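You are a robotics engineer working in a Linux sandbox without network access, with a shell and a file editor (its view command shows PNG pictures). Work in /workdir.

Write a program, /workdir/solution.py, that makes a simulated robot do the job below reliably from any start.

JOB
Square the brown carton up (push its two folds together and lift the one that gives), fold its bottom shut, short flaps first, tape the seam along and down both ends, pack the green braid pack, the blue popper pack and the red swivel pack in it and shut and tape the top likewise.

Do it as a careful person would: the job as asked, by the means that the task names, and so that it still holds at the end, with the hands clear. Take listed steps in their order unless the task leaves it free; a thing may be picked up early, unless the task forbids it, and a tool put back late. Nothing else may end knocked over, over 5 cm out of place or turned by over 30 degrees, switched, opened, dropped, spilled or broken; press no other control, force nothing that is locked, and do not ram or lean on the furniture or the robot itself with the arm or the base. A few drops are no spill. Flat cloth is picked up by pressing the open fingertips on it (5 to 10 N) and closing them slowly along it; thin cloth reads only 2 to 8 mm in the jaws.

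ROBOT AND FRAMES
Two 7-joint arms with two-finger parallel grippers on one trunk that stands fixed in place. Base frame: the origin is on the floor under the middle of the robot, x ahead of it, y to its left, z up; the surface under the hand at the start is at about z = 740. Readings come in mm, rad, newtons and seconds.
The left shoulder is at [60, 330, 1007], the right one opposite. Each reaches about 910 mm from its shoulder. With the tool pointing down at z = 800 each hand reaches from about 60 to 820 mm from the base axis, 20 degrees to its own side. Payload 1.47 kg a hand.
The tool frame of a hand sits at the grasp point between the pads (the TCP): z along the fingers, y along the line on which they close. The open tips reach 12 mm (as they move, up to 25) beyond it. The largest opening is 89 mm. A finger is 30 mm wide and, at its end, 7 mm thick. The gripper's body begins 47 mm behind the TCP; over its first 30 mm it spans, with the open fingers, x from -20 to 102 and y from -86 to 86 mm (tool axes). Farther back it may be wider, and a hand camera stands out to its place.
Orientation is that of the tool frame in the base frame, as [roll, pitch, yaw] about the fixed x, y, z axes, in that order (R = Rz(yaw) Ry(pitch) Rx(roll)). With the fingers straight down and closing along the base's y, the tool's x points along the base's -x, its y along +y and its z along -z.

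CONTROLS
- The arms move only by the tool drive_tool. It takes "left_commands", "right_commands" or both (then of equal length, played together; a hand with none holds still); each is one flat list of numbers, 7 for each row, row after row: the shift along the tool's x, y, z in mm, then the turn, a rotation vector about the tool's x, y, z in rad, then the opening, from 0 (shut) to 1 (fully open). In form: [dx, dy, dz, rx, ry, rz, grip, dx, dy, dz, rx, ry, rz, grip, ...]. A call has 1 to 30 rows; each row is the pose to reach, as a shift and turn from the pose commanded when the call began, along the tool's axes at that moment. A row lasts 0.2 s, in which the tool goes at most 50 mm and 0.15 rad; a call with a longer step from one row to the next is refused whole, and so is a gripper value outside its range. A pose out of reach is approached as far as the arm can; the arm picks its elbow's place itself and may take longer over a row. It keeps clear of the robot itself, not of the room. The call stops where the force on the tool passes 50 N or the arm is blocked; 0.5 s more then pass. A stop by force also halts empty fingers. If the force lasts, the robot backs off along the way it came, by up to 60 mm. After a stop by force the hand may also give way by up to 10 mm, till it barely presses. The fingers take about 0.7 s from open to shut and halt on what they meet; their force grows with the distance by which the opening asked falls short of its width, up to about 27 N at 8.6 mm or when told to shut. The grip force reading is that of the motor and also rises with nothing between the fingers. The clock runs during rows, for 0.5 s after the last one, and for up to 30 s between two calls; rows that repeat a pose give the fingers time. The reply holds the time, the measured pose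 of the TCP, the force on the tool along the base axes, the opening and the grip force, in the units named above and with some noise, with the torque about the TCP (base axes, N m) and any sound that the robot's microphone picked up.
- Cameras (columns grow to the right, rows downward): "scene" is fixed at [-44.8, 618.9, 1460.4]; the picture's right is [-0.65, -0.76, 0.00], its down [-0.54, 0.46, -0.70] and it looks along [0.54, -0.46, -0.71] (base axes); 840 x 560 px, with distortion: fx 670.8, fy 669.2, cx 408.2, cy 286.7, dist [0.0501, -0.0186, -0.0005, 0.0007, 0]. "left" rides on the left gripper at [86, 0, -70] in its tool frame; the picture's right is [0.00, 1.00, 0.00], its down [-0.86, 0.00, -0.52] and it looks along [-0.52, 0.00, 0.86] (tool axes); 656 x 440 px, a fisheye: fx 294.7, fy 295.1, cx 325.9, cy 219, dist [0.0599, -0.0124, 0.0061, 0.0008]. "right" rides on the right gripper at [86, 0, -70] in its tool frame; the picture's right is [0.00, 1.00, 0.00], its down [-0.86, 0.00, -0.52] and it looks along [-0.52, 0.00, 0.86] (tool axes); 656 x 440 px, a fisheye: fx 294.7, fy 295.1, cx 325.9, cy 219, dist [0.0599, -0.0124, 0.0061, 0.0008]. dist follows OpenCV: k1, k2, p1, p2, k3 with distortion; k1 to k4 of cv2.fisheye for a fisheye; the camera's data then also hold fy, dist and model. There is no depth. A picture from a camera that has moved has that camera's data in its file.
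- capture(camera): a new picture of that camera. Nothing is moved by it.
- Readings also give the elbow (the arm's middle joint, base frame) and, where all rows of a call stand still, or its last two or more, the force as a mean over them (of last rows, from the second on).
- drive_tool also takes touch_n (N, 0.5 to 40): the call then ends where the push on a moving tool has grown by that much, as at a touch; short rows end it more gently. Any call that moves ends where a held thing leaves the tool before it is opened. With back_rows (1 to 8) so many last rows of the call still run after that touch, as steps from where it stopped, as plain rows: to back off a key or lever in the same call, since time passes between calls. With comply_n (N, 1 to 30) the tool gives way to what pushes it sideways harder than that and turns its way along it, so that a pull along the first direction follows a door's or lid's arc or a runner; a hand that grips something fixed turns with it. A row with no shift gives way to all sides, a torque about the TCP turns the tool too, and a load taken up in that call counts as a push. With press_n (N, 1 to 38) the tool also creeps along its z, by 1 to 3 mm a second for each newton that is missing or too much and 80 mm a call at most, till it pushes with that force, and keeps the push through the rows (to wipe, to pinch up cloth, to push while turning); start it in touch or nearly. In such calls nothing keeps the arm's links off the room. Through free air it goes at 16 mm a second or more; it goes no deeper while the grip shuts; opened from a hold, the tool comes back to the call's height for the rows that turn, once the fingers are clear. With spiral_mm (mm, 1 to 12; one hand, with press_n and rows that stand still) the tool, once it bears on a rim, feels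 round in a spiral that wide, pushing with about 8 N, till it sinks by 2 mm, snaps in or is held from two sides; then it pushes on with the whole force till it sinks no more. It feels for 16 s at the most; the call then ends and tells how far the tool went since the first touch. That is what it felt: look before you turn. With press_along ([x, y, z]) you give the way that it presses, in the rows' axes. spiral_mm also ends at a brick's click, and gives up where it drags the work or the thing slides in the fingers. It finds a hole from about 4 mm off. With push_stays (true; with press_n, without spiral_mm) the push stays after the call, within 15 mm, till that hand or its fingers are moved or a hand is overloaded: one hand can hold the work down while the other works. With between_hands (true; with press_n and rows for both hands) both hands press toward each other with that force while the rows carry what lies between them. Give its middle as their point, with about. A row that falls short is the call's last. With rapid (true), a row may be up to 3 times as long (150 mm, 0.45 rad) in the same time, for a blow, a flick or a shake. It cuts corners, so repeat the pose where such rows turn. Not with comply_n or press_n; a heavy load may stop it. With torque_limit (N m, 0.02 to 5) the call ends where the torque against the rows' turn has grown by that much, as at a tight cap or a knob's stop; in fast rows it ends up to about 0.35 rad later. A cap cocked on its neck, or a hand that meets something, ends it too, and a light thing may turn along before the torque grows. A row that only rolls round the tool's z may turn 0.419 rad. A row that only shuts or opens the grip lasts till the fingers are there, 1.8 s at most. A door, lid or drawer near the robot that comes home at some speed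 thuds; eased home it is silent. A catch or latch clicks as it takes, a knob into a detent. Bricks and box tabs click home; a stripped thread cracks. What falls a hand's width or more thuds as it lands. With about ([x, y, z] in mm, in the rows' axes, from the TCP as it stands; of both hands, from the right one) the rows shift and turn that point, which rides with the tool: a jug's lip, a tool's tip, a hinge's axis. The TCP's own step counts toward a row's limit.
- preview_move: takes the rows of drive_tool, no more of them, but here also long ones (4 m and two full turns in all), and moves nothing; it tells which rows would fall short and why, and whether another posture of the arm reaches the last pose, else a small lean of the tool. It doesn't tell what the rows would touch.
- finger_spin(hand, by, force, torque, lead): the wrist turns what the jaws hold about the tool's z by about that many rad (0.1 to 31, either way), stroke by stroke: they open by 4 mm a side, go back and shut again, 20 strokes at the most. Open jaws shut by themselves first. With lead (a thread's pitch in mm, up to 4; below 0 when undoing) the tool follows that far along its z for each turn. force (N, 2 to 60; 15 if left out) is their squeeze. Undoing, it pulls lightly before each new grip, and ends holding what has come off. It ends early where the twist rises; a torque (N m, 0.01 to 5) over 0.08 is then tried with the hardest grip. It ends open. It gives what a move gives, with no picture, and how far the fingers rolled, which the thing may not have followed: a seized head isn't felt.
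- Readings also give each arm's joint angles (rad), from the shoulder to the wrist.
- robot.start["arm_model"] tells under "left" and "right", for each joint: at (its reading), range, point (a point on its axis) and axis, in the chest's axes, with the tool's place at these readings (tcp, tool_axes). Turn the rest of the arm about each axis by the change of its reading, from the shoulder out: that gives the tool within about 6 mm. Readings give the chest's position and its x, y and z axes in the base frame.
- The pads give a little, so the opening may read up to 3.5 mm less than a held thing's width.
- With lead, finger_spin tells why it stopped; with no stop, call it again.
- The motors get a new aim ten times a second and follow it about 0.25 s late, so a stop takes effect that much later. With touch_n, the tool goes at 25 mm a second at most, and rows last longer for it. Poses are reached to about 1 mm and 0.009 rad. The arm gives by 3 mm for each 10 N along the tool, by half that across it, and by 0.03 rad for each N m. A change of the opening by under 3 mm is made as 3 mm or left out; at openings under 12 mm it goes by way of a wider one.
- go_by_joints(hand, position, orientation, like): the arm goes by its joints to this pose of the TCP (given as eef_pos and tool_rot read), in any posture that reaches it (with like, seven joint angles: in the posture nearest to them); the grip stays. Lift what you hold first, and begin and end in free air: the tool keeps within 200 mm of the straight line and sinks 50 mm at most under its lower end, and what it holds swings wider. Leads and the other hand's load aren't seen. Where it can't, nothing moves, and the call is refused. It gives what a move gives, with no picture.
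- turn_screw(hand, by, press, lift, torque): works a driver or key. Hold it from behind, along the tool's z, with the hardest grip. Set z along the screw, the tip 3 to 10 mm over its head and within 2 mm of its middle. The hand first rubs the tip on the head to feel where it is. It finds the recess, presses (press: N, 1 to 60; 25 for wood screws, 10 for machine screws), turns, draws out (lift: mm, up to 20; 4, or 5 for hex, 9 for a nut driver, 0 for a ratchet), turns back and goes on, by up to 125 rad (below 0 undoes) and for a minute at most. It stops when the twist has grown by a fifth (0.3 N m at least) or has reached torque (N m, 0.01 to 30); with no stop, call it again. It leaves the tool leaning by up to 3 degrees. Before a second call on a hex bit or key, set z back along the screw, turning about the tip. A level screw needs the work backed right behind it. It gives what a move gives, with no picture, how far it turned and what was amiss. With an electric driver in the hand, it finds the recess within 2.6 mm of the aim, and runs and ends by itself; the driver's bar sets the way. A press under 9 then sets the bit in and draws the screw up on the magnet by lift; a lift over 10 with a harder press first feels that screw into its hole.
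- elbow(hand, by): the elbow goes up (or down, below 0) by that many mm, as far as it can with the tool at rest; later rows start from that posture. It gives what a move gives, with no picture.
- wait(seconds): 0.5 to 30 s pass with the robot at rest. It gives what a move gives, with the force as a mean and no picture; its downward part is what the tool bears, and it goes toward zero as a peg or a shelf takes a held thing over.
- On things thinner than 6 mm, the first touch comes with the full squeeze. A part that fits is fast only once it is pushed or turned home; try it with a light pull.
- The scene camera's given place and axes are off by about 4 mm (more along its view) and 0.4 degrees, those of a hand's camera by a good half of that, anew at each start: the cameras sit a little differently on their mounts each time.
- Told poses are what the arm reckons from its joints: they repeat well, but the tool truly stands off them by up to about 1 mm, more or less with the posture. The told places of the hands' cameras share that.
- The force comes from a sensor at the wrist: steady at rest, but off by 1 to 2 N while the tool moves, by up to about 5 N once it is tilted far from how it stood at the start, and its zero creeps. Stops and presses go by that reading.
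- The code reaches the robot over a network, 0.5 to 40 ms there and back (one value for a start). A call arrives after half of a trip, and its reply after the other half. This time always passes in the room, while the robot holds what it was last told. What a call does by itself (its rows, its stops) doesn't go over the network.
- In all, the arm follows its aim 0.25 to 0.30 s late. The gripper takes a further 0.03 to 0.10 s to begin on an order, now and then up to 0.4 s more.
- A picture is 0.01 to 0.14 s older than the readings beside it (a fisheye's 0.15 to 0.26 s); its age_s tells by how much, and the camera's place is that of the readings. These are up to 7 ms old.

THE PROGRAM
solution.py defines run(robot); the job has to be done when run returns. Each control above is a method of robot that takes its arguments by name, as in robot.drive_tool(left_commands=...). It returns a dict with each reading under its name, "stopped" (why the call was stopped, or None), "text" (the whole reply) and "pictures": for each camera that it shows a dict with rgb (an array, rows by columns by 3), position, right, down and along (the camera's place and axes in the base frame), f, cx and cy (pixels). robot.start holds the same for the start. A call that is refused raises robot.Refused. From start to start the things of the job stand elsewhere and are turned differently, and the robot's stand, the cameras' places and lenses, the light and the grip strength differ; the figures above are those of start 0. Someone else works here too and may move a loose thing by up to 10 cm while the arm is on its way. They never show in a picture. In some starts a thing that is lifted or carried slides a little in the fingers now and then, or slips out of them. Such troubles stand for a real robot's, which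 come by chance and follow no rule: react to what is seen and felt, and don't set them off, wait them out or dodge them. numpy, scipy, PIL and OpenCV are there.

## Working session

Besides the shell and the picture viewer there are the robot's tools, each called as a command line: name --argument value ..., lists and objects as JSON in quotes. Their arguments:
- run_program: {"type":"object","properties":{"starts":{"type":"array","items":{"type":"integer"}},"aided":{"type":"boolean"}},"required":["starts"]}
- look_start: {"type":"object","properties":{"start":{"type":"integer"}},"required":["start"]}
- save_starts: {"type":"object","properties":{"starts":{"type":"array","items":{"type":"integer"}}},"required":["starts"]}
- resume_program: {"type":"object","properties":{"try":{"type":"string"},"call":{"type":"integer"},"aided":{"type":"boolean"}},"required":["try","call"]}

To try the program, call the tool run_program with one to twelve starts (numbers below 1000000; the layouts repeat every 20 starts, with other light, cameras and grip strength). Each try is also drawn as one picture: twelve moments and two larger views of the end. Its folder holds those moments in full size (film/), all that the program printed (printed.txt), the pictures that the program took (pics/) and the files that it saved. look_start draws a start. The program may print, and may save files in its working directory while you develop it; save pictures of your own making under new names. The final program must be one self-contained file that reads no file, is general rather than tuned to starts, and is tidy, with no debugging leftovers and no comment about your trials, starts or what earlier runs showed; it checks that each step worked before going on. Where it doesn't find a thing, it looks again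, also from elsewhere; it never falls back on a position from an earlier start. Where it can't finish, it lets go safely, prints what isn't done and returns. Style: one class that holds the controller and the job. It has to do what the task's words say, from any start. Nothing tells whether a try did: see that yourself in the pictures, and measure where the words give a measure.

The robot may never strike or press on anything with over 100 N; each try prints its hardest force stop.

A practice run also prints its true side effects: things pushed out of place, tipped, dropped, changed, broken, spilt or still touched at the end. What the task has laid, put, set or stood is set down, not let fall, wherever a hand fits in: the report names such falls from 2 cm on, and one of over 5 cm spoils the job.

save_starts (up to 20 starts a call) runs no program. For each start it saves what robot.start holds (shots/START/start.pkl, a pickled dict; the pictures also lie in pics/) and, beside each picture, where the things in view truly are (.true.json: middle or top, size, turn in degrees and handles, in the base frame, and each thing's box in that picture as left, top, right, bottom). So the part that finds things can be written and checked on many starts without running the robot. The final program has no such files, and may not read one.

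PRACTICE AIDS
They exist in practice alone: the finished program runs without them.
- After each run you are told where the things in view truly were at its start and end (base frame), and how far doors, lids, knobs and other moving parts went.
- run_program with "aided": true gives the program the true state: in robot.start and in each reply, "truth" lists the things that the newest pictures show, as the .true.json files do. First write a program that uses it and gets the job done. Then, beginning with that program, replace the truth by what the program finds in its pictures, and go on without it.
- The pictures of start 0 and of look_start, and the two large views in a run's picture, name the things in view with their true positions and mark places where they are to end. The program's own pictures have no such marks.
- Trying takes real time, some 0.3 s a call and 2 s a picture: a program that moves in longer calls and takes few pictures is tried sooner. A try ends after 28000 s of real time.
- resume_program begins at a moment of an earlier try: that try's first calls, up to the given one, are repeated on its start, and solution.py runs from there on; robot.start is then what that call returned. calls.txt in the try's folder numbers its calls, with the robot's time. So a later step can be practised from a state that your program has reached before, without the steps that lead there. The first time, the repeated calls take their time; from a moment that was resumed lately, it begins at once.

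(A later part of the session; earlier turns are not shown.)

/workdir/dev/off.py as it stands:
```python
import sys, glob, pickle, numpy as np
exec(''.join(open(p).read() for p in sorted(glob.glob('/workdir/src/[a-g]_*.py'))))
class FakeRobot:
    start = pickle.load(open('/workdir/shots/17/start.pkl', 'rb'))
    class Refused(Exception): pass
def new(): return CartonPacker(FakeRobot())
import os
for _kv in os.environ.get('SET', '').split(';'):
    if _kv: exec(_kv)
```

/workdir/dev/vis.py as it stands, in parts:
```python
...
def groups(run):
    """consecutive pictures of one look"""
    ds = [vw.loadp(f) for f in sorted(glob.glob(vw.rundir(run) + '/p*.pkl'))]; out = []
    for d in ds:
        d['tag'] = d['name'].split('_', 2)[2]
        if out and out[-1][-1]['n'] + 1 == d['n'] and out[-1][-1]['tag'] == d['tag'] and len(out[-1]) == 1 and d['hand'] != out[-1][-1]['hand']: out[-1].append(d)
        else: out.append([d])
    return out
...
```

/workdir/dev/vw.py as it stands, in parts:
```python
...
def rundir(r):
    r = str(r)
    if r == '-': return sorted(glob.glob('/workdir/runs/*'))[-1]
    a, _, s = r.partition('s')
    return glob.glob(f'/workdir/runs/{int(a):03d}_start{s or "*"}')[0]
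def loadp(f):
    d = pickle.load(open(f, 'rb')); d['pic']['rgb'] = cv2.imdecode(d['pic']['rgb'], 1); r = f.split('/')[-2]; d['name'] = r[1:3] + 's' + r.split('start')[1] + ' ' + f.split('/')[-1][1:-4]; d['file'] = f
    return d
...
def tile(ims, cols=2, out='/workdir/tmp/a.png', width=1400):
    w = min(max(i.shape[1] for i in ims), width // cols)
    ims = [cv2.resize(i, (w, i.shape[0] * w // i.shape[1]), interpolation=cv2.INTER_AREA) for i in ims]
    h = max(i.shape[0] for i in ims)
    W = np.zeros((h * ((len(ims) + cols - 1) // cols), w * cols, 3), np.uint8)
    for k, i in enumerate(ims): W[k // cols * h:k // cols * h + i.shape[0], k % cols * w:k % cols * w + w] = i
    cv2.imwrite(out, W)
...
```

```bash
cd /workdir; grep -nE "^==|FAILED|tape \[|COST|VISBAD|MOVED|gun in hand" runs/052_start23/log.txt | cut -c1-170 | head -50; echo; grep -B14 -m1 FAILED runs/052_start23/log.txt | cut -c1-220
```

```text
1:== 0 finding the things call 0
20:== 1 squaring the carton call 26
31:   MOVED box [ 0. 16.] 0
71:== 2 folding the bottom call 87
128:   MOVED box [-9.  0.] 2
147:== 3 taping the bottom call 195
155:FAILED taping the bottom a move was stopped: out of reach
208:   tape [-0.01, -0.01, -0.03, -0.03, -0.0, 0.01, -0.03, -0.03, -0.03, -0.02, 0.0, -0.0] False
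219:   gun in hand [0.3, -3.2, -3.8] 1.3 err [-1.6, 2.9, 1.1] pitch 1.9 roller z -3.5
222:   tape [-0.04, -0.03, -0.02] False
232:   gun in hand [-0.3, -1.5, -4.5] 4.5 err [0.7, 2.3, 0.3] pitch 0.6 roller z -1.2
247:   tape [0.58, 0.58, 0.6] True
259:   COST 2.9 left [-25, -45, 30, 121, 50, 65, 151]
260:   gun in hand [-0.8, -3.1, -4.7] 3.5 err [0.1, 3.9, 1.1] pitch 1.7 roller z -3.0
280:   gun in hand [1.0, -3.5, -4.1] 3.5 err [-1.2, 3.1, 1.5] pitch 1.7 roller z -2.6
297:   tape [0.72, 0.66, 0.71, 0.64, 0.71, 0.63, 0.69, 0.63, 0.64, 0.63, 0.03, 0.6] False
298:FAILED taping the bottom the tape does not reach along the seam and down both ends
320:   tape [0.68, 0.71, 0.68, 0.7, 0.67, 0.7, 0.65, 0.71, 0.65, 0.71, 0.03, 0.69] False
332:   gun in hand [1.7, -1.9, -4.1] 1.4 err [-1.2, 2.4, 0.5] pitch 3.0 roller z -6.8
335:   tape [0.7, 0.7, 0.71] True
347:   COST 2.9 left [97, -56, -36, 123, -53, 63, -137]
348:   gun in hand [-0.6, -3.2, -3.6] 5.4 err [1.2, 4.0, -0.0] pitch -0.5 roller z 1.1
368:   gun in hand [1.6, -3.4, -3.2] 3.9 err [-1.1, 3.2, -0.3] pitch 1.7 roller z -4.5
389:   tape [0.68, 0.71, 0.67, 0.71, 0.67, 0.71, 0.65, 0.72, 0.64, 0.72, 0.04, 0.68] False
390:FAILED taping the bottom the tape does not reach along the seam and down both ends
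412:   tape [0.7, 0.65, 0.69, 0.63, 0.71, 0.62, 0.67, 0.63, 0.63, 0.61, -0.05, 0.58] False
424:   gun in hand [0.4, -3.2, -0.2] -1.6 err [-1.2, 2.9, 0.1] pitch 1.8 roller z -4.4
427:   tape [0.62, 0.62, 0.62] True
459:   COST 2.5 left [91, -23, -40, 93, 156, -55, 26]
460:   gun in hand [-2.0, -3.0, -0.6] 0.5 err [0.9, 4.0, -0.3] pitch 0.1 roller z -0.7
480:   gun in hand [0.1, -3.2, 0.8] -1.5 err [-0.2, 3.5, -0.1] pitch 0.8 roller z -2.0
498:   tape [0.72, 0.66, 0.71, 0.63, 0.71, 0.63, 0.68, 0.62, 0.63, 0.62, -0.09, 0.59] False
499:FAILED taping the bottom the tape does not reach along the seam and down both ends
521:   tape [0.69, 0.71, 0.67, 0.7, 0.67, 0.69, 0.65, 0.71, 0.64, 0.71, -0.02, 0.68] False
533:   gun in hand [0.5, -3.1, -0.2] 5.3 err [0.7, 3.3, -2.6] pitch -0.4 roller z -1.5
536:   tape [0.68, 0.67, 0.67] True
549:   COST 2.5 left [-30, -44, 32, 119, 53, 68, 149]
550:   gun in hand [0.4, -1.8, -4.8] 3.4 err [0.4, 3.1, 1.9] pitch 1.2 roller z -1.1
571:   gun in hand [1.5, -3.3, -2.8] 3.9 err [-0.9, 3.0, 0.2] pitch 1.0 roller z -2.3
588:   tape [0.69, 0.71, 0.69, 0.69, 0.67, 0.7, 0.66, 0.7, 0.63, 0.69, 0.03, 0.7] False
589:FAILED taping the bottom the tape does not reach along the seam and down both ends
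611:   tape [0.71, 0.65, 0.71, 0.63, 0.7, 0.62, 0.67, 0.62, 0.63, 0.6, 0.02, 0.58] False
623:   gun in hand [-0.6, -2.4, -0.9] -1.0 err [-0.8, 2.8, -0.1] pitch 0.9 roller z -2.2
626:   tape [0.63, 0.62, 0.62] True
638:   COST 2.2 left [-18, -45, 27, 126, 51, 56, 149]
639:   gun in hand [-1.3, -3.1, -3.2] -1.6 err [0.4, 3.3, 2.0] pitch 1.6 roller z -2.0
659:   gun in hand [-0.1, -3.1, -0.6] -1.3 err [-0.9, 3.3, -0.4] pitch 1.0 roller z -3.0
683:   tape [0.71, 0.66, 0.7, 0.63, 0.7, 0.63, 0.67, 0.63, 0.62, 0.62, -0.07, 0.62] False
684:FAILED taping the bottom the tape does not reach along the seam and down both ends

184 324s dr fold/fold_long_fl:1147 L[500, 174, 1070] f[-0.1, 0.4, 0.9] o0 R[357, 21, 1086] f[0.2, 0.0, 0.3] o0  
   route left 0 2 [-101, 23, 115, 117, 14, 64, 10] [-86, -32, 39, 125, 66, 124, -125] 0.0s
191 331s dr travel/travel:351 L[398, 296, 1143] f[0.0, 0.3, 1.8] o89  
193 334s dr travel/travel:351 R[404, -103, 1143] f[0.2, -0.2, 0.2] o89  
   seek carton 0 [431, 98, 740] 1 sup 0.176 err -0.1 -0.6 0.0 -0.0
   watch [432, 98] 1.2 w90 [88, 88, 54, 51] sup 0.189 err 1.2 -0.1 0.0 0.2 
== 3 taping the bottom call 195
196 339s dr grasp_gun/set_grip:303 L[398, 296, 1143] f[-0.2, 0.0, 1.9] o53  
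198 342s dr travel/travel:351 L[385, 402, 906] f[-0.1, 0.3, 0.2] o53  
   seek tape gun 0 [443, 424, 769] 8 sup 0.348 err 0.6 -2.5 0.0 -0.3
200 345s dr grasp_gun/grasp:390 L[384, 401, 810] f[-0.1, 0.4, 0.2] o53  
   seek tape gun 0 [442, 423, 769] 8 sup 0.248 err -0.7 -2.9 0.0 -0.4
202 349s dr grasp_gun/grasp:397 L[383, 400, 806] f[0.1, 0.5, 0.1] o53  
203 350s dr grasp_gun/grasp:398 L[383, 400, 806] f[-0.1, 0.5, 0.1] o53  left hand out of reach, approached as far as the arm can: row 1 (row 1: the arm would meet the robot's body; short by 5.0 mm and 0.0 rad)
FAILED taping the bottom a move was stopped: out of reach
```

View /workdir/runs/052_start23/film.png

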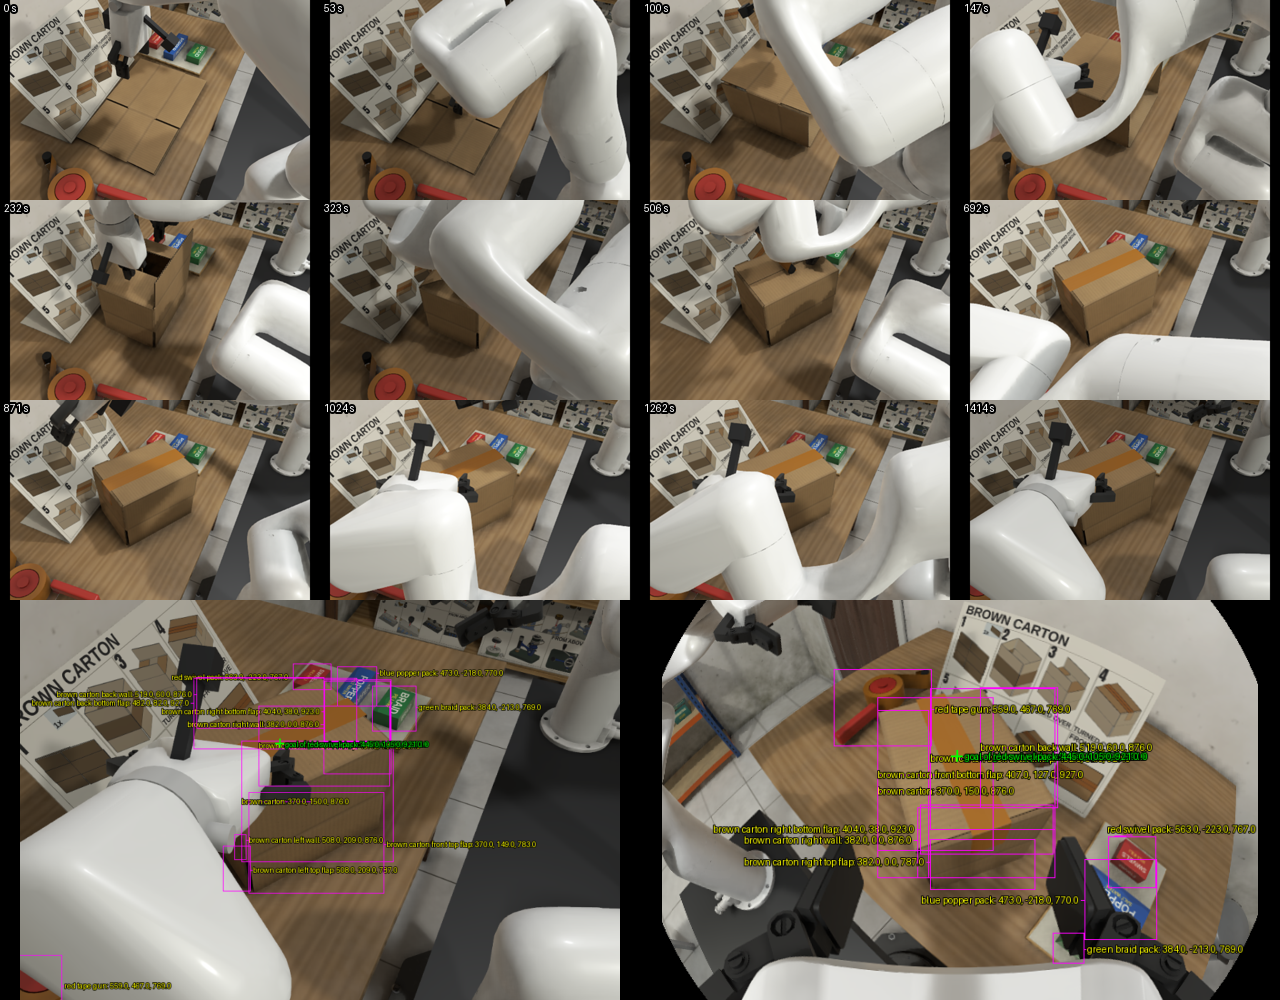

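```bash
cd /workdir; sed -n '256,297p' runs/052_start23/log.txt | cut -c1-200; ls runs/052_start23/*.pkl | sed -n '44,62p' | xargs -n1 basename | tr '\n' ' '
```

```text
329 545s dr lay_strip/hold_down:1269 R[463, 6, 954] f[-2.5, -4.0, 20.9] o59  
   route left 0 2 [-124, -27, 74, 89, 80, 109, 130] [-26, -46, 31, 121, 51, 66, 151] 0.0s
335 551s dr travel/travel:351 L[433, 100, 1236] f[-0.3, 0.6, -3.1] o22 R[463, 6, 954] f[-2.2, -3.6, 20.7] o59  
   COST 2.9 left [-25, -45, 30, 121, 50, 65, 151]
   gun in hand [-0.8, -3.1, -4.7] 3.5 err [0.1, 3.9, 1.1] pitch 1.7 roller z -3.0
337 554s dr tape/lay_strip:1311 L[335, -70, 1182] f[0.2, 0.4, -2.6] o22 R[463, 6, 954] f[-2.3, -3.1, 20.8] o59  
338 557s dr tape/lay_strip:1312 L[342, -58, 1072] f[-0.5, 0.1, -2.9] o22 R[463, 6, 954] f[-2.0, -3.6, 20.7] o59  
339 560s dr lay_strip/push:313 L[352, -41, 1072] f[-1.2, -1.2, -2.9] o22 R[463, 6, 954] f[-2.3, -3.4, 20.7] o59 <w90 90,90,90,90 [362, 144, 876] -30/90> stopped in row 11 (left hand): touch
340 561s dr lay_strip/push:320 L[354, -38, 1072] f[-2.4, -3.2, -2.5] o22 R[463, 6, 954] f[-2.2, -3.4, 20.5] o59  heard: rip
341 562s dr lay_strip/push:320 L[354, -36, 1072] f[-3.0, -4.2, -2.4] o22 R[463, 7, 954] f[-1.8, -2.4, 20.1] o59  
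342 567s dr tape/lay_strip:1317 L[369, -9, 1136] f[-0.7, -0.7, 4.2] o22 R[464, 7, 954] f[-1.3, -2.0, 19.8] o59 <w90 90,90,90,90 [364, 145, 876] -30/90> heard: rip, rip, rip
343 572s dr tape/lay_strip:1321 L[424, 88, 1135] f[-0.8, -0.6, 3.6] o22 R[463, 7, 954] f[-1.6, -1.9, 19.8] o59  heard: rip, rip, rip
344 578s dr tape/lay_strip:1321 L[487, 199, 1119] f[-0.4, 0.5, 1.2] o22 R[463, 7, 954] f[-1.8, -2.1, 20.0] o59  heard: rip, rip, rip, rip
345 583s dr tape/lay_strip:1321 L[547, 305, 1082] f[-0.3, 0.2, 0.3] o22 R[463, 7, 954] f[-1.9, -2.0, 20.1] o59  heard: rip, rip, rip
346 586s dr tape/lay_strip:1321 L[564, 335, 1065] f[-0.2, -0.2, 1.9] o22 R[463, 7, 954] f[-1.8, -2.1, 20.0] o59  heard: rip
347 589s dr tape/lay_strip:1322 L[580, 361, 1036] f[-0.4, 0.0, -1.7] o22 R[463, 7, 954] f[-2.0, -2.2, 19.8] o59  
348 591s dr lay_strip/push:313 L[577, 357, 1037] f[0.0, 0.2, -2.1] o22 R[463, 7, 954] f[-1.9, -2.0, 20.2] o59  stopped in row 4 (left hand): touch
349 592s dr lay_strip/push:320 L[575, 356, 1037] f[2.9, 4.6, -0.4] o22 R[463, 7, 954] f[-2.0, -2.2, 20.1] o59  heard: rip
350 593s dr tape/lay_strip:1328 L[574, 356, 1022] f[2.8, 4.7, -0.2] o22 R[463, 7, 954] f[-1.7, -2.3, 20.3] o59  heard: rip
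351 594s dr tape/lay_strip:1328 L[575, 356, 1006] f[2.3, 4.4, -0.2] o22 R[463, 7, 954] f[-1.9, -2.0, 20.3] o59 <w90 90,90,90,90 [363, 145, 876] -30/90> heard: rip
352 596s dr tape/lay_strip:1329 L[586, 374, 1004] f[-0.2, -0.2, -2.0] o22 R[463, 7, 954] f[-2.1, -2.4, 20.3] o59  
353 600s dr tape/lay_strip:1330 L[582, 365, 1199] f[-0.6, 0.6, -2.3] o22 R[463, 7, 954] f[-1.5, -1.6, 19.6] o59  heard: snap
   route left 0 2 [-28, 1, 2, 95, 57, 86, 136] [41, -48, -55, 148, -70, 30, 41] 0.0s
359 606s dr travel/travel:351 L[505, 442, 1033] f[-0.2, 0.6, -3.6] o22 R[463, 7, 954] f[-1.6, -2.1, 19.9] o59  
   gun in hand [1.0, -3.5, -4.1] 3.5 err [-1.2, 3.1, 1.5] pitch 1.7 roller z -2.6
361 610s dr tape/put_back:412 L[505, 440, 787] f[-0.2, 0.2, -3.4] o22 R[463, 7, 954] f[-1.9, -2.4, 19.9] o59  
362 612s dr put_back/push:313 L[505, 441, 772] f[-0.3, 0.3, -2.7] o22 R[463, 7, 954] f[-1.8, -1.7, 20.1] o59  stopped in row 8 (left hand): touch
363 613s dr put_back/push:320 L[505, 441, 771] f[0.0, 0.6, -0.3] o22 R[463, 7, 954] f[-2.0, -1.9, 19.9] o59  
364 614s dr put_back/set_grip:303 L[506, 441, 770] f[-0.2, -0.1, 0.7] o52 R[463, 7, 954] f[-1.7, -2.0, 19.7] o59  
365 616s dr tape/put_back:417 L[478, 437, 799] f[0.0, 0.2, 0.6] o52 R[463, 7, 954] f[-1.6, -1.8, 19.6] o59  
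366 618s dr tape/put_back:418 L[496, 440, 931] f[0.0, 0.0, 0.6] o52 R[463, 7, 954] f[-1.7, -2.0, 19.6] o59  
   seek tape gun 0 [556, 463, 769] 7 sup 0.332 err 0.7 -1.2 0.0 -0.3
368 621s dr tape/let_up:1275 R[462, 5, 962] f[0.0, -0.4, 0.2] o58  stopped in row 5 (right hand): the held thing left the tool; the commanded pose is now the measured one
369 622s dr tape/let_up:1275 R[462, 5, 977] f[-0.1, 0.2, 0.1] o58  
370 624s dr tape/let_up:1276 R[421, -35, 1087] f[-0.3, 0.1, 0.0] o58  
   route left 0 2 [40, -25, -69, 148, -110, 3, 81] [34, -55, -51, 145, 25, 66, -89] 0.0s
377 632s dr travel/travel:351 L[380, 304, 1090] f[-0.2, 0.3, 1.5] o89  
   route right 0 2 [-54, 36, 101, 102, -6, 80, 100] [9, -57, 22, 150, -122, -30, 134] 0.0s
383 638s dr travel/travel:351 R[275, -38, 1090] f[-0.1, -0.2, 0.0] o88  
   seek carton 0 [438, 101, 740] -30 sup 0.178 err 0.7 -0.3 0.0 0.2
   watch [438, 101] -29.8 w90 [90, 90, 90, 90] sup 0.178 err 0.7 -0.3 0.0 0.2 
   tape [0.72, 0.66, 0.71, 0.64, 0.71, 0.63, 0.69, 0.63, 0.64, 0.63, 0.03, 0.6] False
p044_left_watch.pkl p045_right_watch.pkl p046_left_watch.pkl p047_right_watch.pkl p048_left_find_gun.pkl p049_left_find_gun.pkl p050_left_check_gun.pkl p051_right_watch.pkl p052_right_find_box.pkl p053_left_check_gun.pkl p054_right_watch.pkl p055_right_find_box.pkl p056_left_check_gun.pkl p057_left_check_gun.pkl p058_left_find_gun.pkl p059_left_watch.pkl p060_right_watch.pkl p061_right_survey.pkl p062_right_survey.pkl 
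```

```bash
cd /workdir; grep -n "lay_strip" runs/052_start37/log.txt | head -24 | cut -c1-170; grep -hE "seek carton|seek tape|spot|mount" runs/052_start23/log.txt | head -4 | cut -c1-200
```

```text
209:279 458s dr lay_strip/hold_down:1267 R[475, 6, 965] f[1.8, -0.4, 0.5] o58  
210:280 459s dr lay_strip/hold_down:1268 R[476, 6, 957] f[1.3, -0.8, 0.9] o58  
211:281 462s dr lay_strip/hold_down:1269 R[477, 7, 954] f[-1.0, -5.1, 21.0] o60  
216:288 471s dr tape/lay_strip:1311 L[351, -68, 1186] f[0.8, -0.1, -4.2] o22 R[477, 7, 954] f[-1.0, -4.5, 20.6] o60  
217:289 473s dr tape/lay_strip:1312 L[357, -57, 1077] f[-0.1, -0.3, -4.2] o22 R[477, 7, 954] f[-0.8, -4.5, 20.9] o60  
218:290 475s dr lay_strip/push:313 L[366, -42, 1077] f[-0.4, -1.5, -4.1] o22 R[477, 7, 954] f[-0.7, -4.5, 20.6] o60  stopped in row 9 (left hand): touch
219:291 476s dr lay_strip/push:320 L[368, -39, 1076] f[-2.1, -3.3, -3.8] o22 R[477, 7, 954] f[-0.7, -4.6, 20.8] o60  heard: rip
220:292 478s dr lay_strip/push:320 L[368, -37, 1077] f[-1.9, -4.1, -4.4] o22 R[477, 7, 954] f[0.0, -2.2, 20.1] o60 <w90 90,90,90,90 [375, 145, 876] -30/90> 
221:293 479s dr lay_strip/push:320 L[369, -36, 1077] f[-2.6, -5.4, -3.6] o22 R[477, 7, 954] f[-0.2, -2.4, 20.1] o60  
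222:294 484s dr tape/lay_strip:1317 L[386, -6, 1139] f[0.4, -0.8, 3.3] o22 R[477, 7, 954] f[-0.2, -2.1, 19.9] o60  heard: rip, rip
223:295 489s dr tape/lay_strip:1321 L[442, 91, 1138] f[1.0, 0.5, 1.5] o22 R[477, 7, 954] f[0.0, -2.2, 20.0] o60  heard: rip, rip, rip
224:296 495s dr tape/lay_strip:1321 L[505, 201, 1121] f[0.4, 1.1, 1.1] o22 R[477, 7, 954] f[0.0, -2.2, 20.1] o60 <w90 90,90,90,90 [376, 145, 876] -30/90> heard: rip, rip,
225:297 500s dr tape/lay_strip:1321 L[566, 308, 1084] f[0.5, 0.3, -0.1] o22 R[477, 7, 954] f[-0.3, -2.5, 20.2] o60  heard: rip, rip, rip
226:298 503s dr tape/lay_strip:1321 L[584, 338, 1066] f[1.8, 0.3, -0.3] o22 R[477, 7, 954] f[-0.2, -2.6, 20.5] o60  heard: rip
227:299 506s dr tape/lay_strip:1322 L[598, 363, 1037] f[0.7, 0.3, -4.0] o22 R[477, 7, 954] f[-0.1, -2.4, 20.3] o60  
228:300 508s dr lay_strip/push:313 L[595, 357, 1037] f[1.2, 0.4, -4.1] o22 R[477, 7, 954] f[-0.2, -2.2, 20.5] o60  stopped in row 6 (left hand): touch
229:301 509s dr lay_strip/push:320 L[593, 356, 1038] f[3.7, 5.1, -2.4] o22 R[477, 7, 954] f[0.0, -2.5, 20.3] o60 <w90 90,90,90,90 [375, 145, 876] -30/90> heard: rip
230:302 510s dr tape/lay_strip:1328 L[593, 355, 1022] f[3.2, 4.6, -2.1] o22 R[477, 7, 954] f[-0.2, -2.6, 20.4] o60  heard: rip
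231:303 512s dr tape/lay_strip:1328 L[593, 355, 1006] f[3.4, 4.5, -2.6] o22 R[477, 7, 954] f[-0.3, -2.8, 20.6] o60  heard: rip
232:304 513s dr tape/lay_strip:1329 L[604, 373, 1005] f[1.1, 0.0, -4.3] o22 R[477, 7, 954] f[0.0, -2.2, 19.9] o60  
233:305 518s dr tape/lay_strip:1330 L[601, 366, 1202] f[1.1, 0.4, -4.3] o22 R[477, 7, 954] f[-0.1, -2.4, 20.5] o60  heard: snap
541:686 1146s dr lay_strip/hold_down:1267 R[478, 6, 880] f[1.2, -1.6, 1.2] o58  
542:687 1147s dr lay_strip/hold_down:1268 R[478, 6, 873] f[1.7, -1.9, 1.2] o58  
543:688 1150s dr lay_strip/hold_down:1269 R[479, 7, 870] f[-1.2, -4.2, 21.2] o60  
   mount [0.69, 1.55, 0.41, 0.19, -0.2, 0.27] [3.25, 1.82, -2.35, -0.31, -0.13, 0.14]
   seek carton 0 [448, 93, 740] -2 sup 0.211 err 2.5 0.2 0.0 -0.7
   seek tape gun 0 [443, 425, 769] 7 sup 0.339 err 1.2 -0.9 0.0 -0.6
   spot [438. 100.] back [598.  93.]
```

```bash
cd /workdir/dev; export OMP_NUM_THREADS=1; python3 - <<'EOF'
from t10 import *
ims=[]
for run,k in (('52s23',59),('52s23',65)):
    d=vw.get(run,k); print(d['name']); ims.append(cv2.resize(d['pic']['rgb'][60:400,130:530,::-1],None,fx=1.6,fy=1.6,interpolation=cv2.INTER_CUBIC))
fs=sorted(glob.glob(vw.rundir('52s23')+'/p*left_watch.pkl')); d=vw.loadp(fs[-1]); ims.append(cv2.resize(d['pic']['rgb'][60:400,130:530,::-1],None,fx=1.6,fy=1.6,interpolation=cv2.INTER_CUBIC))
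g=[g for g in groups('52s37') if g[0]['tag']=='watch' and g[0]['step']=='taping the bottom' and len(g)==2][-1]; ims.append(cv2.resize(g[0]['pic']['rgb'][60:400,130:530,::-1],None,fx=1.6,fy=1.6,interpolation=cv2.INTER_CUBIC))
vw.tile(ims)
EOF
```

```text
52s23 059_left_watch
52s23 065_left_watch
```

View /workdir/tmp/a.png

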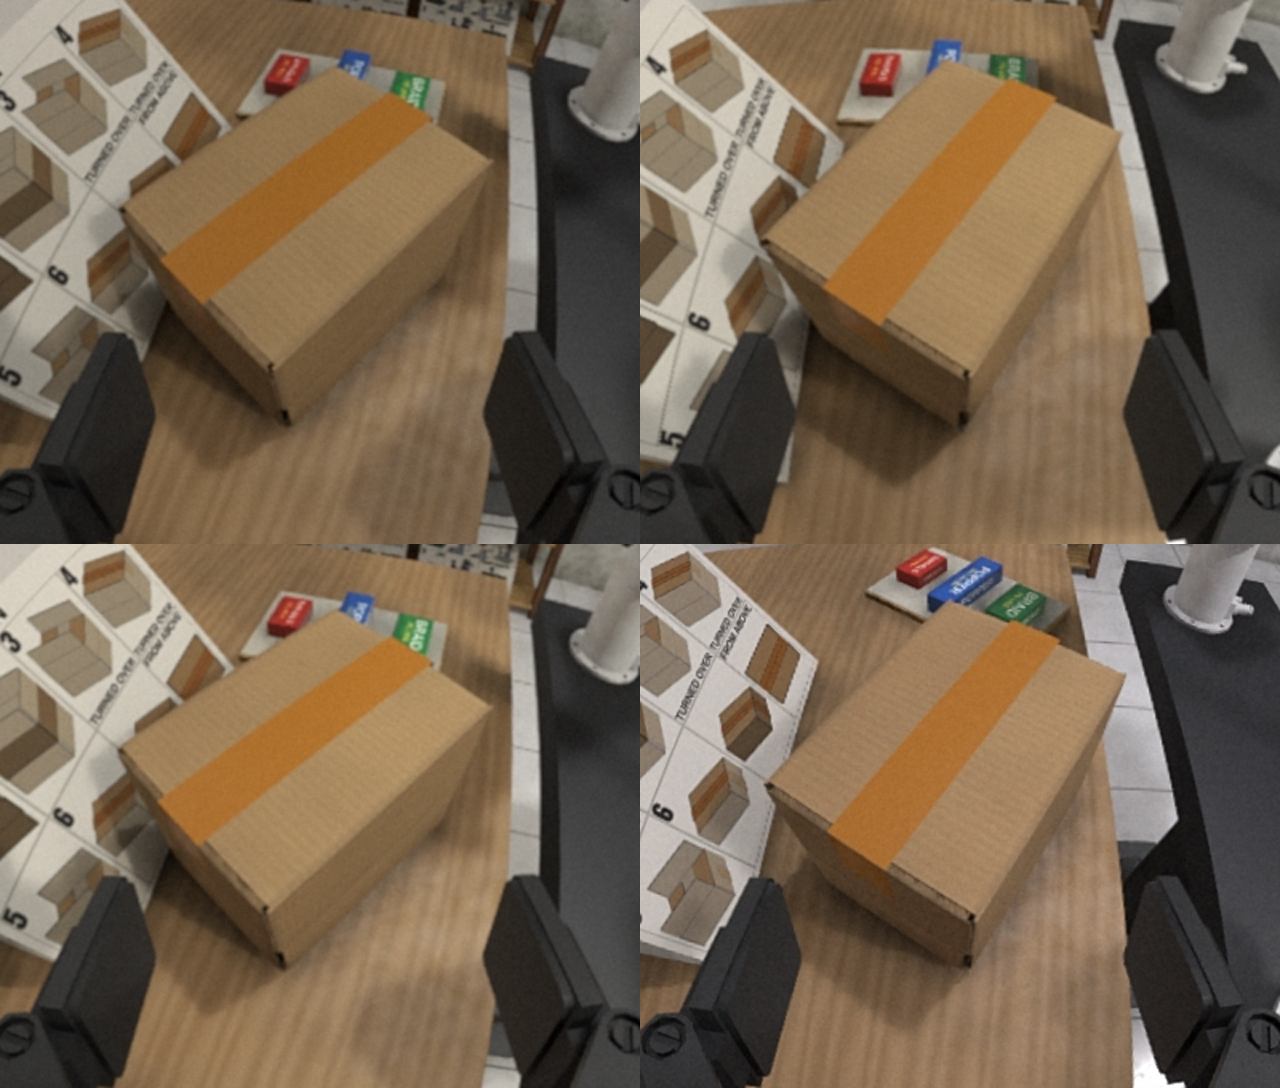

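```bash
cd /workdir; for d in runs/049_* runs/050_* runs/052_*; do echo -n "$(basename $d | cut -c1-3,10-) "; grep -E "tape \[" $d/log.txt | awk -F, 'NF==12 && $1+0==0 {printf "%s%s;", $11, $12}' | sed 's/\] True//g; s/\] False/F/g' | cut -c1-60; echo; done | grep -v '^$' | paste - - | column -t -s$'\t'; echo; grep -nE "^==|FAILED|VISBAD|MOVED|seek tape|seek blue|sizes|NOROUTE|in carton" runs/052_start35/log.txt | cut -c1-150 | sed -n '3,200p' | tail -62
```

```text
16:   seek blue pack 0 [523, -314, 754] 7 sup 0.312 err 1.3 1.5 0.0 -0.7
20:== 1 squaring the carton call 26
56:== 2 folding the bottom call 67
126:== 3 taping the bottom call 160
129:   seek tape gun 0 [525, 394, 769] 16 sup 0.354 err 0.5 -0.9 0.0 -0.6
131:   seek tape gun 0 [524, 394, 769] 16 sup 0.275 err -0.1 -1.1 0.0 -0.7
138:   seek tape gun 0 [565, 407, 769] 16 sup 0.355 err -0.4 -1.2 0.0 -0.2
162:   seek tape gun 0 [565, 407, 769] 16 sup 0.339 err -0.1 -1.1 0.0 -0.1
164:   seek tape gun 0 [565, 407, 769] 16 sup 0.310 err -0.0 -1.1 0.0 -0.3
230:FAILED taping the bottom a move was stopped: stopped (left hand): the held thing left the tool; the commanded pose is now the measured one
244:   seek tape gun 0 [522, 325, 769] -16 sup 0.347 err 0.9 -0.5 0.0 0.1
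246:   seek blue pack 0 [523, -315, 754] 7 sup 0.337 err 1.4 0.6 0.0 -1.0
248:   sizes {'green': (85, 52, 30), 'blue': (135, 42, 32), 'red': (72, 48, 26)}
251:   seek tape gun 0 [520, 325, 769] -16 sup 0.349 err -0.3 -0.9 0.0 -0.3
253:   seek tape gun 0 [520, 326, 769] -16 sup 0.250 err -0.9 -0.5 0.0 -0.3
260:   seek tape gun 0 [565, 409, 769] 16 sup 0.361 err 0.3 -1.3 0.0 -0.2
268:== 4 standing it upright call 345
338:== 5 packing the green pack call 445
343:   seek blue pack 0 [523, -314, 754] 8 sup 0.209 err 1.2 1.6 0.0 -0.4
349:   seek blue pack 0 [523, -314, 754] 7 sup 0.188 err 1.8 2.1 0.0 -0.7
373:   in carton green True ([1.0, -77.0, 22.0], -90, 0)
374:== 6 packing the blue pack call 475
378:   seek blue pack 0 [523, -315, 754] 8 sup 0.320 err 1.3 0.7 0.0 -0.4
383:   seek blue pack 0 [524, -315, 754] 8 sup 0.296 err 1.9 0.9 0.0 -0.5
391:FAILED packing the blue pack a move was stopped: stopped in row 6 (right hand): the held thing left the tool; the commanded pose is now the measur
402:   seek tape gun 0 [566, 409, 769] 16 sup 0.372 
403:   seek blue pack 0 [520, -315, 754] 7 sup 0.334 err 1.5 0.5 0.0 -0.4
405:   sizes {'green': (85, 52, 30), 'blue': (135, 42, 32), 'red': (72, 48, 26)}
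410:   in carton blue False ([69.0, -398.0, 30.0], 7, 0)
413:   seek board 0 [526, -319, 740] 8 sup 0.138 VISBAD err 3.8 -3.2 0.0 -0.3
414:   seek blue pack 0 [521, -315, 754] 7 sup 0.321 err 1.8 0.7 0.0 -0.1
419:   seek blue pack 0 [521, -315, 754] 7 sup 0.301 err 2.0 0.7 0.0 -0.1
442:   MOVED box [6. 2.] -2
444:   in carton blue True ([-8.0, 9.0, 20.0], 2, 0)
445:== 7 packing the red pack call 541
448:   seek board 0 [527, -319, 740] 8 sup 0.161 VISBAD err 4.8 -3.5 0.0 -0.4
476:   in carton red True ([4.0, 81.0, 20.0], -90, 0)
477:== 8 folding the top call 570
522:== 9 taping the top call 628
548:   seek tape gun 0 [565, 409, 769] 16 sup 0.334 err 0.9 -1.4 0.0 -0.2
550:   seek tape gun 0 [565, 409, 769] 15 sup 0.310 err 0.4 -1.5 0.0 -0.7
625:FAILED taping the top a move was stopped: stopped (left hand): the held thing left the tool; the commanded pose is now the measured one
640:   seek tape gun 1 [814, 526, 769] 83 sup 0.338 
641:   sizes {'green': (85, 52, 30), 'blue': (135, 42, 32), 'red': (72, 48, 26)}
644:FAILED taping the top the left arm finds no way
655:   seek tape gun 1 [814, 527, 769] 83 sup 0.336 
656:   sizes {'green': (85, 52, 30), 'blue': (135, 42, 32), 'red': (72, 48, 26)}
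659:FAILED taping the top the left arm finds no way
671:   seek tape gun 1 [814, 526, 769] 83 sup 0.329 
672:   sizes {'green': (85, 52, 30), 'blue': (135, 42, 32), 'red': (72, 48, 26)}
675:FAILED taping the top the left arm finds no way
686:   seek tape gun 1 [814, 527, 769] 83 sup 0.333 
687:   sizes {'green': (85, 52, 30), 'blue': (135, 42, 32), 'red': (72, 48, 26)}
690:FAILED taping the top the left arm finds no way
701:   seek tape gun 1 [814, 527, 769] 83 sup 0.336 
702:   sizes {'green': (85, 52, 30), 'blue': (135, 42, 32), 'red': (72, 48, 26)}
705:FAILED taping the top the left arm finds no waybash: column: command not found
```

View /workdir/runs/052_start35/film.png

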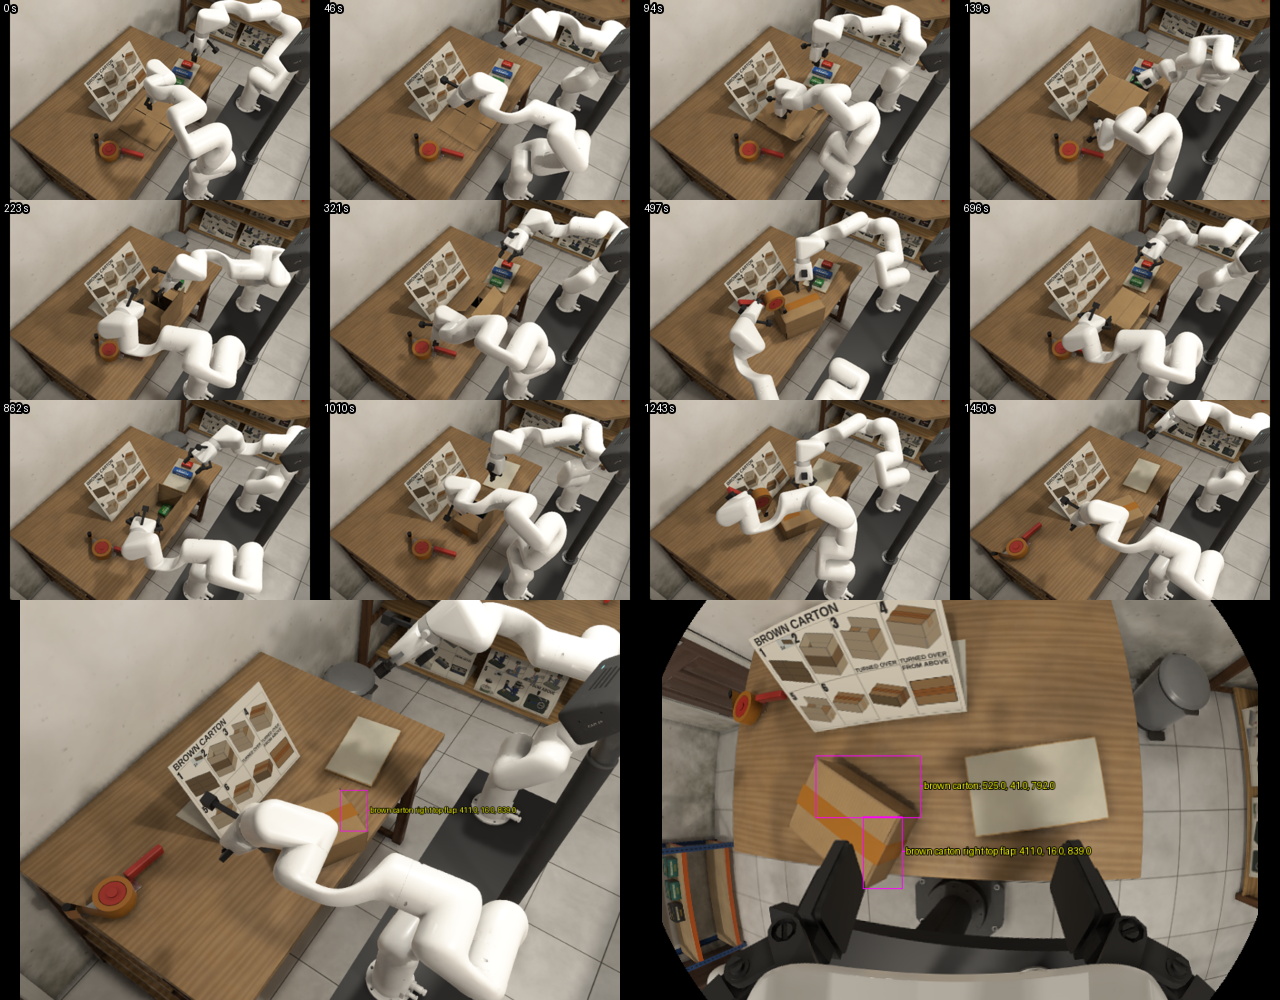

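```bash
cd /workdir; grep -B4 -A2 "FAILED.*left the tool" runs/052_start35/log.txt | cut -c1-175 | sed 's/ R\[.*o[0-9]* / /'; for d in runs/049_* runs/050_* runs/052_*; do echo -n "$(basename $d | cut -c2-3,10-):"; grep -E "tape \[" $d/log.txt | awk -F, 'NF==12 {printf "%s%s;", $11, $12}' | sed 's/\] True//g; s/\] False/F/g' | cut -c1-40 | tr -d '\n'; echo -n '  '; done; echo; for r in 037_start14 040_start0 049_start0 049_start14 050_start27; do echo $r; grep -B1 "FAILED.*left the tool" runs/$r/log.txt | grep -v FAILED | cut -c1-90; done
```

```text
288 510s dr tape/lay_strip:1329 L[592, 359, 1005] f[-0.1, 0.4, -4.1] o22  
289 514s dr tape/lay_strip:1330 L[592, 355, 1201] f[0.3, 0.6, -4.6] o22  heard: snap
   route left 0 2 [97, -77, -59, 100, -38, 68, -165] [59, -50, -52, 144, -78, 50, 65] 0.0s
296 524s go swing/swing:364 L[517, 376, 1038] f[0.1, 0.5, -0.5] o0  heard: thud | stopped (left hand): the held thing left the tool; th
FAILED taping the bottom a move was stopped: stopped (left hand): the held thing left the tool; the commanded pose is now the measured one
297 526s wa let_go/back_off:422 L[517, 376, 1038] f[0.0, 0.5, -0.6] o0  
298 527s dr back_off/set_grip:303 <w90 90,90,90,90 [375, 127, 876] -30/90> 
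--
483 821s dr take_pack/grasp:398  
484 822s dr grasp/set_grip:303  
485 823s dr pack/take_pack:1406  
486 825s dr pack/take_pack:1407  heard: thud | stopped in row 6 (right hand): the held thing left the tool; the commanded pose is now 
FAILED packing the blue pack a move was stopped: stopped in row 6 (right hand): the held thing left the tool; the commanded pose is now the measured one
487 827s wa let_go/back_off:422 L[422, 283, 1092] f[-0.2, 0.1, 0.2] o89  
488 829s dr let_go/back_off:431 L[422, 283, 1092] f[-0.2, 0.0, 0.2] o89  
--
757 1314s dr tape/lay_strip:1330 L[591, 353, 1114] f[0.1, 0.9, -4.1] o22  heard: snap
   preview left hand would fall short: row 1 (row 1: joint 6 at its end (1 is at the shoulder); short by 98.0 mm and 2.758 rad; ano
   route left 0 2 [132, -67, -72, 49, 142, -86, 2] [54, -49, -52, 148, -89, 43, 73] 0.0s
760 1318s go swing/swing:364 L[699, 592, 1203] f[-1.9, 1.5, 0.8] o0  heard: thud | stopped (left hand): the held thing left the tool; t
FAILED taping the top a move was stopped: stopped (left hand): the held thing left the tool; the commanded pose is now the measured one
761 1319s wa let_go/back_off:422 L[701, 589, 1199] f[-0.2, 0.5, -0.5] o0  
762 1320s dr back_off/set_grip:303  
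490: 0.46 0.7;  4913: 0.38 0.69; 0.47 0.65;  4914: 0.38 0.61; 0.47 0.59;  4916: 0.41 0.68; 0.45 0.64;  4919: 0.38 0.69; 0.02 0.01F; 0.37 0.56;  499: 0.41 0.66; 0.48 0.62;  5020: 0.46 0.71; 0.55 0.63;  5021: 0.47 0.67; 0.51 0.62;  5022: 0.29 0.66; 0.51 0.61;  5023:  5024: 0.32 0.8; 0.47 0.67;  5025: 0.42 0.67; 0.48 0.67;  5026: 0.47 0.66; 0.54 0.65;  5027:  5028: 0.51 0.7; 0.52 0.6;  5030: 0.4 0.68; 0.54 0.6;  5031:  5032: 0.47 0.67; 0.53 0.61;  5223: 0.0 -0.0F; 0.03 0.6F; 0.03 0.69F; 0.04   5227: 0.36 0.63; 0.4 0.54;  5229: 0.45 0.67; 0.49 0.61;  5231: 0.44 0.72; 0.5 0.67;  5233: 0.44 0.68; 0.48 0.62;  5234: 0.39 0.63; 0.49 0.59;  5235: 0.46 0.57;  5236: 0.44 0.71; 0.47 0.64;  5237: 0.41 0.65; 0.49 0.61;  5238: 0.37 0.63; 0.52 0.6;  
037_start14
227 377s dr travel/travel:335 L[697, 403, 1236] f[-0.7, 0.1, 0.3] o0 <w92 89,89,52,50 [321
040_start0
302 499s go swing/swing:348 L[450, 568, 1039] f[-1.2, 0.3, 0.0] o0 R[469, 118, 954] f[-1.9
--
539 841s dr travel/travel:337 R[499, -53, 1006] f[0.0, 0.1, -0.7] o42  heard: thud |  | st
049_start0
049_start14
050_start27
247 500s dr travel/travel:349 L[539, 396, 1181] f[0.2, -0.6, 0.6] o0 R[386, 41, 954] f[-4.
```

```bash
cd /workdir/dev; cat kin.py; grep -h "spot" ../runs/05[02]*/log.txt | tr '\n' ' '
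```

```text
"""kinematic dry run of the whole job on the saved layouts"""
from off import *
import json, traceback
D = lambda q: np.degrees(q).round().astype(int).tolist()
def truth(s):
    t = {}
    for f in glob.glob(f'/workdir/shots/{s}/pics/*.true.json'):
        j = json.load(open(f)); j = j if isinstance(j, list) else j.get('things', j); t.update({x['name']: x for x in j})
    return t
class Kin(CartonPacker):
    def __init__(self, s):
        r = FakeRobot(); r.start = pickle.load(open(f'/workdir/shots/{s}/start.pkl', 'rb')); super().__init__(r); self.t = truth(s); self.notes = []; self.swings = 0
    def note(self, s):
        st = [f.name for f in traceback.extract_stack() if f.filename == '<string>' and f.name not in ('drive', 'nudge', 'move', '<lambda>', 'persist', 'approach', 'push')]
        s = f'{self.k}:' + '/'.join(st[-2:]) + ' ' + s
        if not any(n.split(' ')[:3] == s.split(' ')[:3] for n in self.notes): self.notes.append(s)
    def setq(self, hand, q):
        (p,), (R,) = self.forward(hand, q[None])[:2]
        self.state.update({hand + '_joint angles': q, hand + '_eef_pos': p, hand + '_tool_rot': Rotation.from_matrix(R).as_euler('xyz')})
    def call(self, control, **a): return {'stopped': None, 'text': ''}
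    def run_way(self, hand, way):
        Q = self.joints(hand)[None]; qs = []; worst = 0
        for T in refine([self.aimed[hand], *way], 30, 7):
            Q, e = self.solve(hand, T, Q, 4); qs.append(Q[0]); worst = max(worst, e[0])
        return np.array(qs), worst
    def drive(self, ways, step=40, turn=8, rest=0, loose=False, **o):
        for hand in ways:
            way = np.reshape(ways[hand], (-1, 4, 4)); qs, e = self.run_way(hand, way)
            if e > .01 and not loose: self.note(f'{hand} OOR {e:.2f} {D(qs[-1])}')
            b = self.balls(hand, qs)
            if len(ways) == 1 and gap(b, self.arm_balls(OTHER[hand])).min() < -5: self.note(f'{hand} other {gap(b, self.arm_balls(OTHER[hand])).min():.0f}')
            if self.own_gap(hand, b).min() < 0: self.note(f'{hand} own {self.own_gap(hand, b).min():.0f}')
            if gap(b, MAST_BALLS).min() < 10: self.note(f'{hand} mast {gap(b, MAST_BALLS).min():.0f}')
            if qs[:, 3].max() > 2.93: self.note(f'{hand} j4 {D(qs[:, 3].max())}')
            x, y, z, r = np.moveaxis(b, 2, 0); lf = np.maximum.reduce([self.back[0] + .45 * (z - TABLE) - x, np.abs(y - self.back[1]) - 200, z - 1010]) - r
            if self.spot is not None and lf.min() < 0: self.note(f'{hand} leaflet {lf.min():.0f}')
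            self.setq(hand, qs[-1]); self.aimed[hand] = way[-1] if e < .01 else self.at(hand)
            self.state[hand + '_opening'] = max(89 * self.grip[hand], 22.5 if self.grip[hand] == 0 else 0) + (4.5 if .3 < self.grip[hand] < .53 else 0)
        return False
    def in_reach(self, hand, way): return self.run_way(hand, way)[1] < .01
    def swing(self, hand, route): self.setq(hand, route[-1]); self.aimed[hand] = self.at(hand); self.swings += 1; return True
    def travel(self, hand, way, obstacles=NOTHING):
        try: super().travel(hand, way, obstacles)
        except RuntimeError:
            others = np.vstack([self.arm_balls(OTHER[hand]), obstacles]); c, q = self.postures(hand, way, others); q = q[0]; b = self.balls(hand, q)
            self.note(f'{hand} NOWAY {c[0]:.1f} {D(q[0])} {D(q[-1])} minj4 {D(q[:, 3].min())} strain {self.strain(hand, q, others).max():.1f} gap {gap(b, others).min():.0f} at {way[0][:3, 3].round()}'); self.setq(hand, q[0]); self.aimed[hand] = self.at(hand)
        c = self.follow(hand, self.joints(hand)[None], way, np.vstack([self.arm_balls(OTHER[hand]), obstacles]))[0][0]
        if c > 2.5: self.note(f'{hand} cost {c:.1f}')
    def pushing(self, *a): return 8
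    def push(self, hand, direction, force, reach, zero=None, give=.6): self.nudge(hand, min(reach / 2, 12) * direction); return True
    def look(self, hand, target): return {'hand': hand}
    def calibrate(self, views): pass
    def seek_box(self, hands): return [{'hand': h} for h in hands]
    def fit(self, views, shape, start, spread): return flat_pose(self.box[0, 3] - 190, 0, 0) if spread[0] == 120 else start
    def measure_wall(self, v): pass
    def measure_flaps(self, v, w): pass
    def tape_contrast(self, view, y, z=0): return float(self.flaps[self.upper_end()][2] == 90)
    def check_gun(self): pass
    def in_carton(self, c): return True
    def find_gun(self): return 0
    def find_pack(self, c): return 0
    def make_room(self): pass
    def seek(self, views, name, guesses, reach, turn):
        t = self.t; c = t.get('brown carton') or t['brown carton inside']; yaw = wrap(c['yaw'] + 90, 180); box = flat_pose(*c.get('centre', c.get('top'))[:2], yaw) @ pose([44 * ('top' in c), -85, 0])
        if name == 'carton': return 0, box
        if name == 'tape gun':
            g = t.get('red tape gun'); return 0, flat_pose(*g['centre'][:2], g['yaw'], GUN_LEVEL) if g else flat_pose(box[0, 3], box[1, 3] + 340, 0, GUN_LEVEL)
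        if name == 'board': b = t.get('order board') or dict(centre=box[:3, 3] - 320 * Y, yaw=90); return 0, flat_pose(*b['centre'][:2], b['yaw'])
        p = [v for k, v in t.items() if k.startswith(name.split()[0]) and k.endswith('pack')]; p = p[0] if p else dict(centre=box[:3, 3] - 320 * Y + 90 * X * (list(PACKS).index(name.split()[0]) - 1), yaw=90); return 0, flat_pose(*p['centre'][:2], p['yaw'], BOARD)
if __name__ == '__main__':
  for s in map(int, sys.argv[1:]):
    p = Kin(s)
    try:
        for p.k, (name, step) in enumerate(p.steps()): step()
    except (RuntimeError, KeyError) as e: p.notes.append(f'{p.k} FAIL {e!r} ' + '/'.join(f.name for f in traceback.extract_tb(e.__traceback__)[1:]))
    print(s, p.spot is not None and p.spot.round(), 'sw', p.swings, *p.notes, sep=' | ', flush=True)
   spot [450. 211.] back [616. 266.]    spot [450 100] back [641. 100.]    spot [450. 107.] back [640. 159.]    spot [450.  92.] back [662.  72.]    spot [450.  95.] back [642.  75.]    spot [440. 101.] back [600. 160.]    spot [422. 102.] back [582. 153.]    spot [450. 138.] back [619. 199.]    spot [435.  84.] back [595.  64.]    spot [403. 100.] back [563. 131.]    spot [438. 100.] back [598.  93.]    spot [422. 102.] back [582. 153.]    spot [450 100] back [635. 101.]    spot [498. 210.] back [729. 248.]    spot [450 100] back [638. 114.]    spot [547. 119.] back [768. 201.]    spot [450.  83.] back [638.  63.]    spot [498. 100.] back [682. 165.]    spot [450 100] back [623. 111.]    spot [408. 139.] back [568. 201.] 
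```

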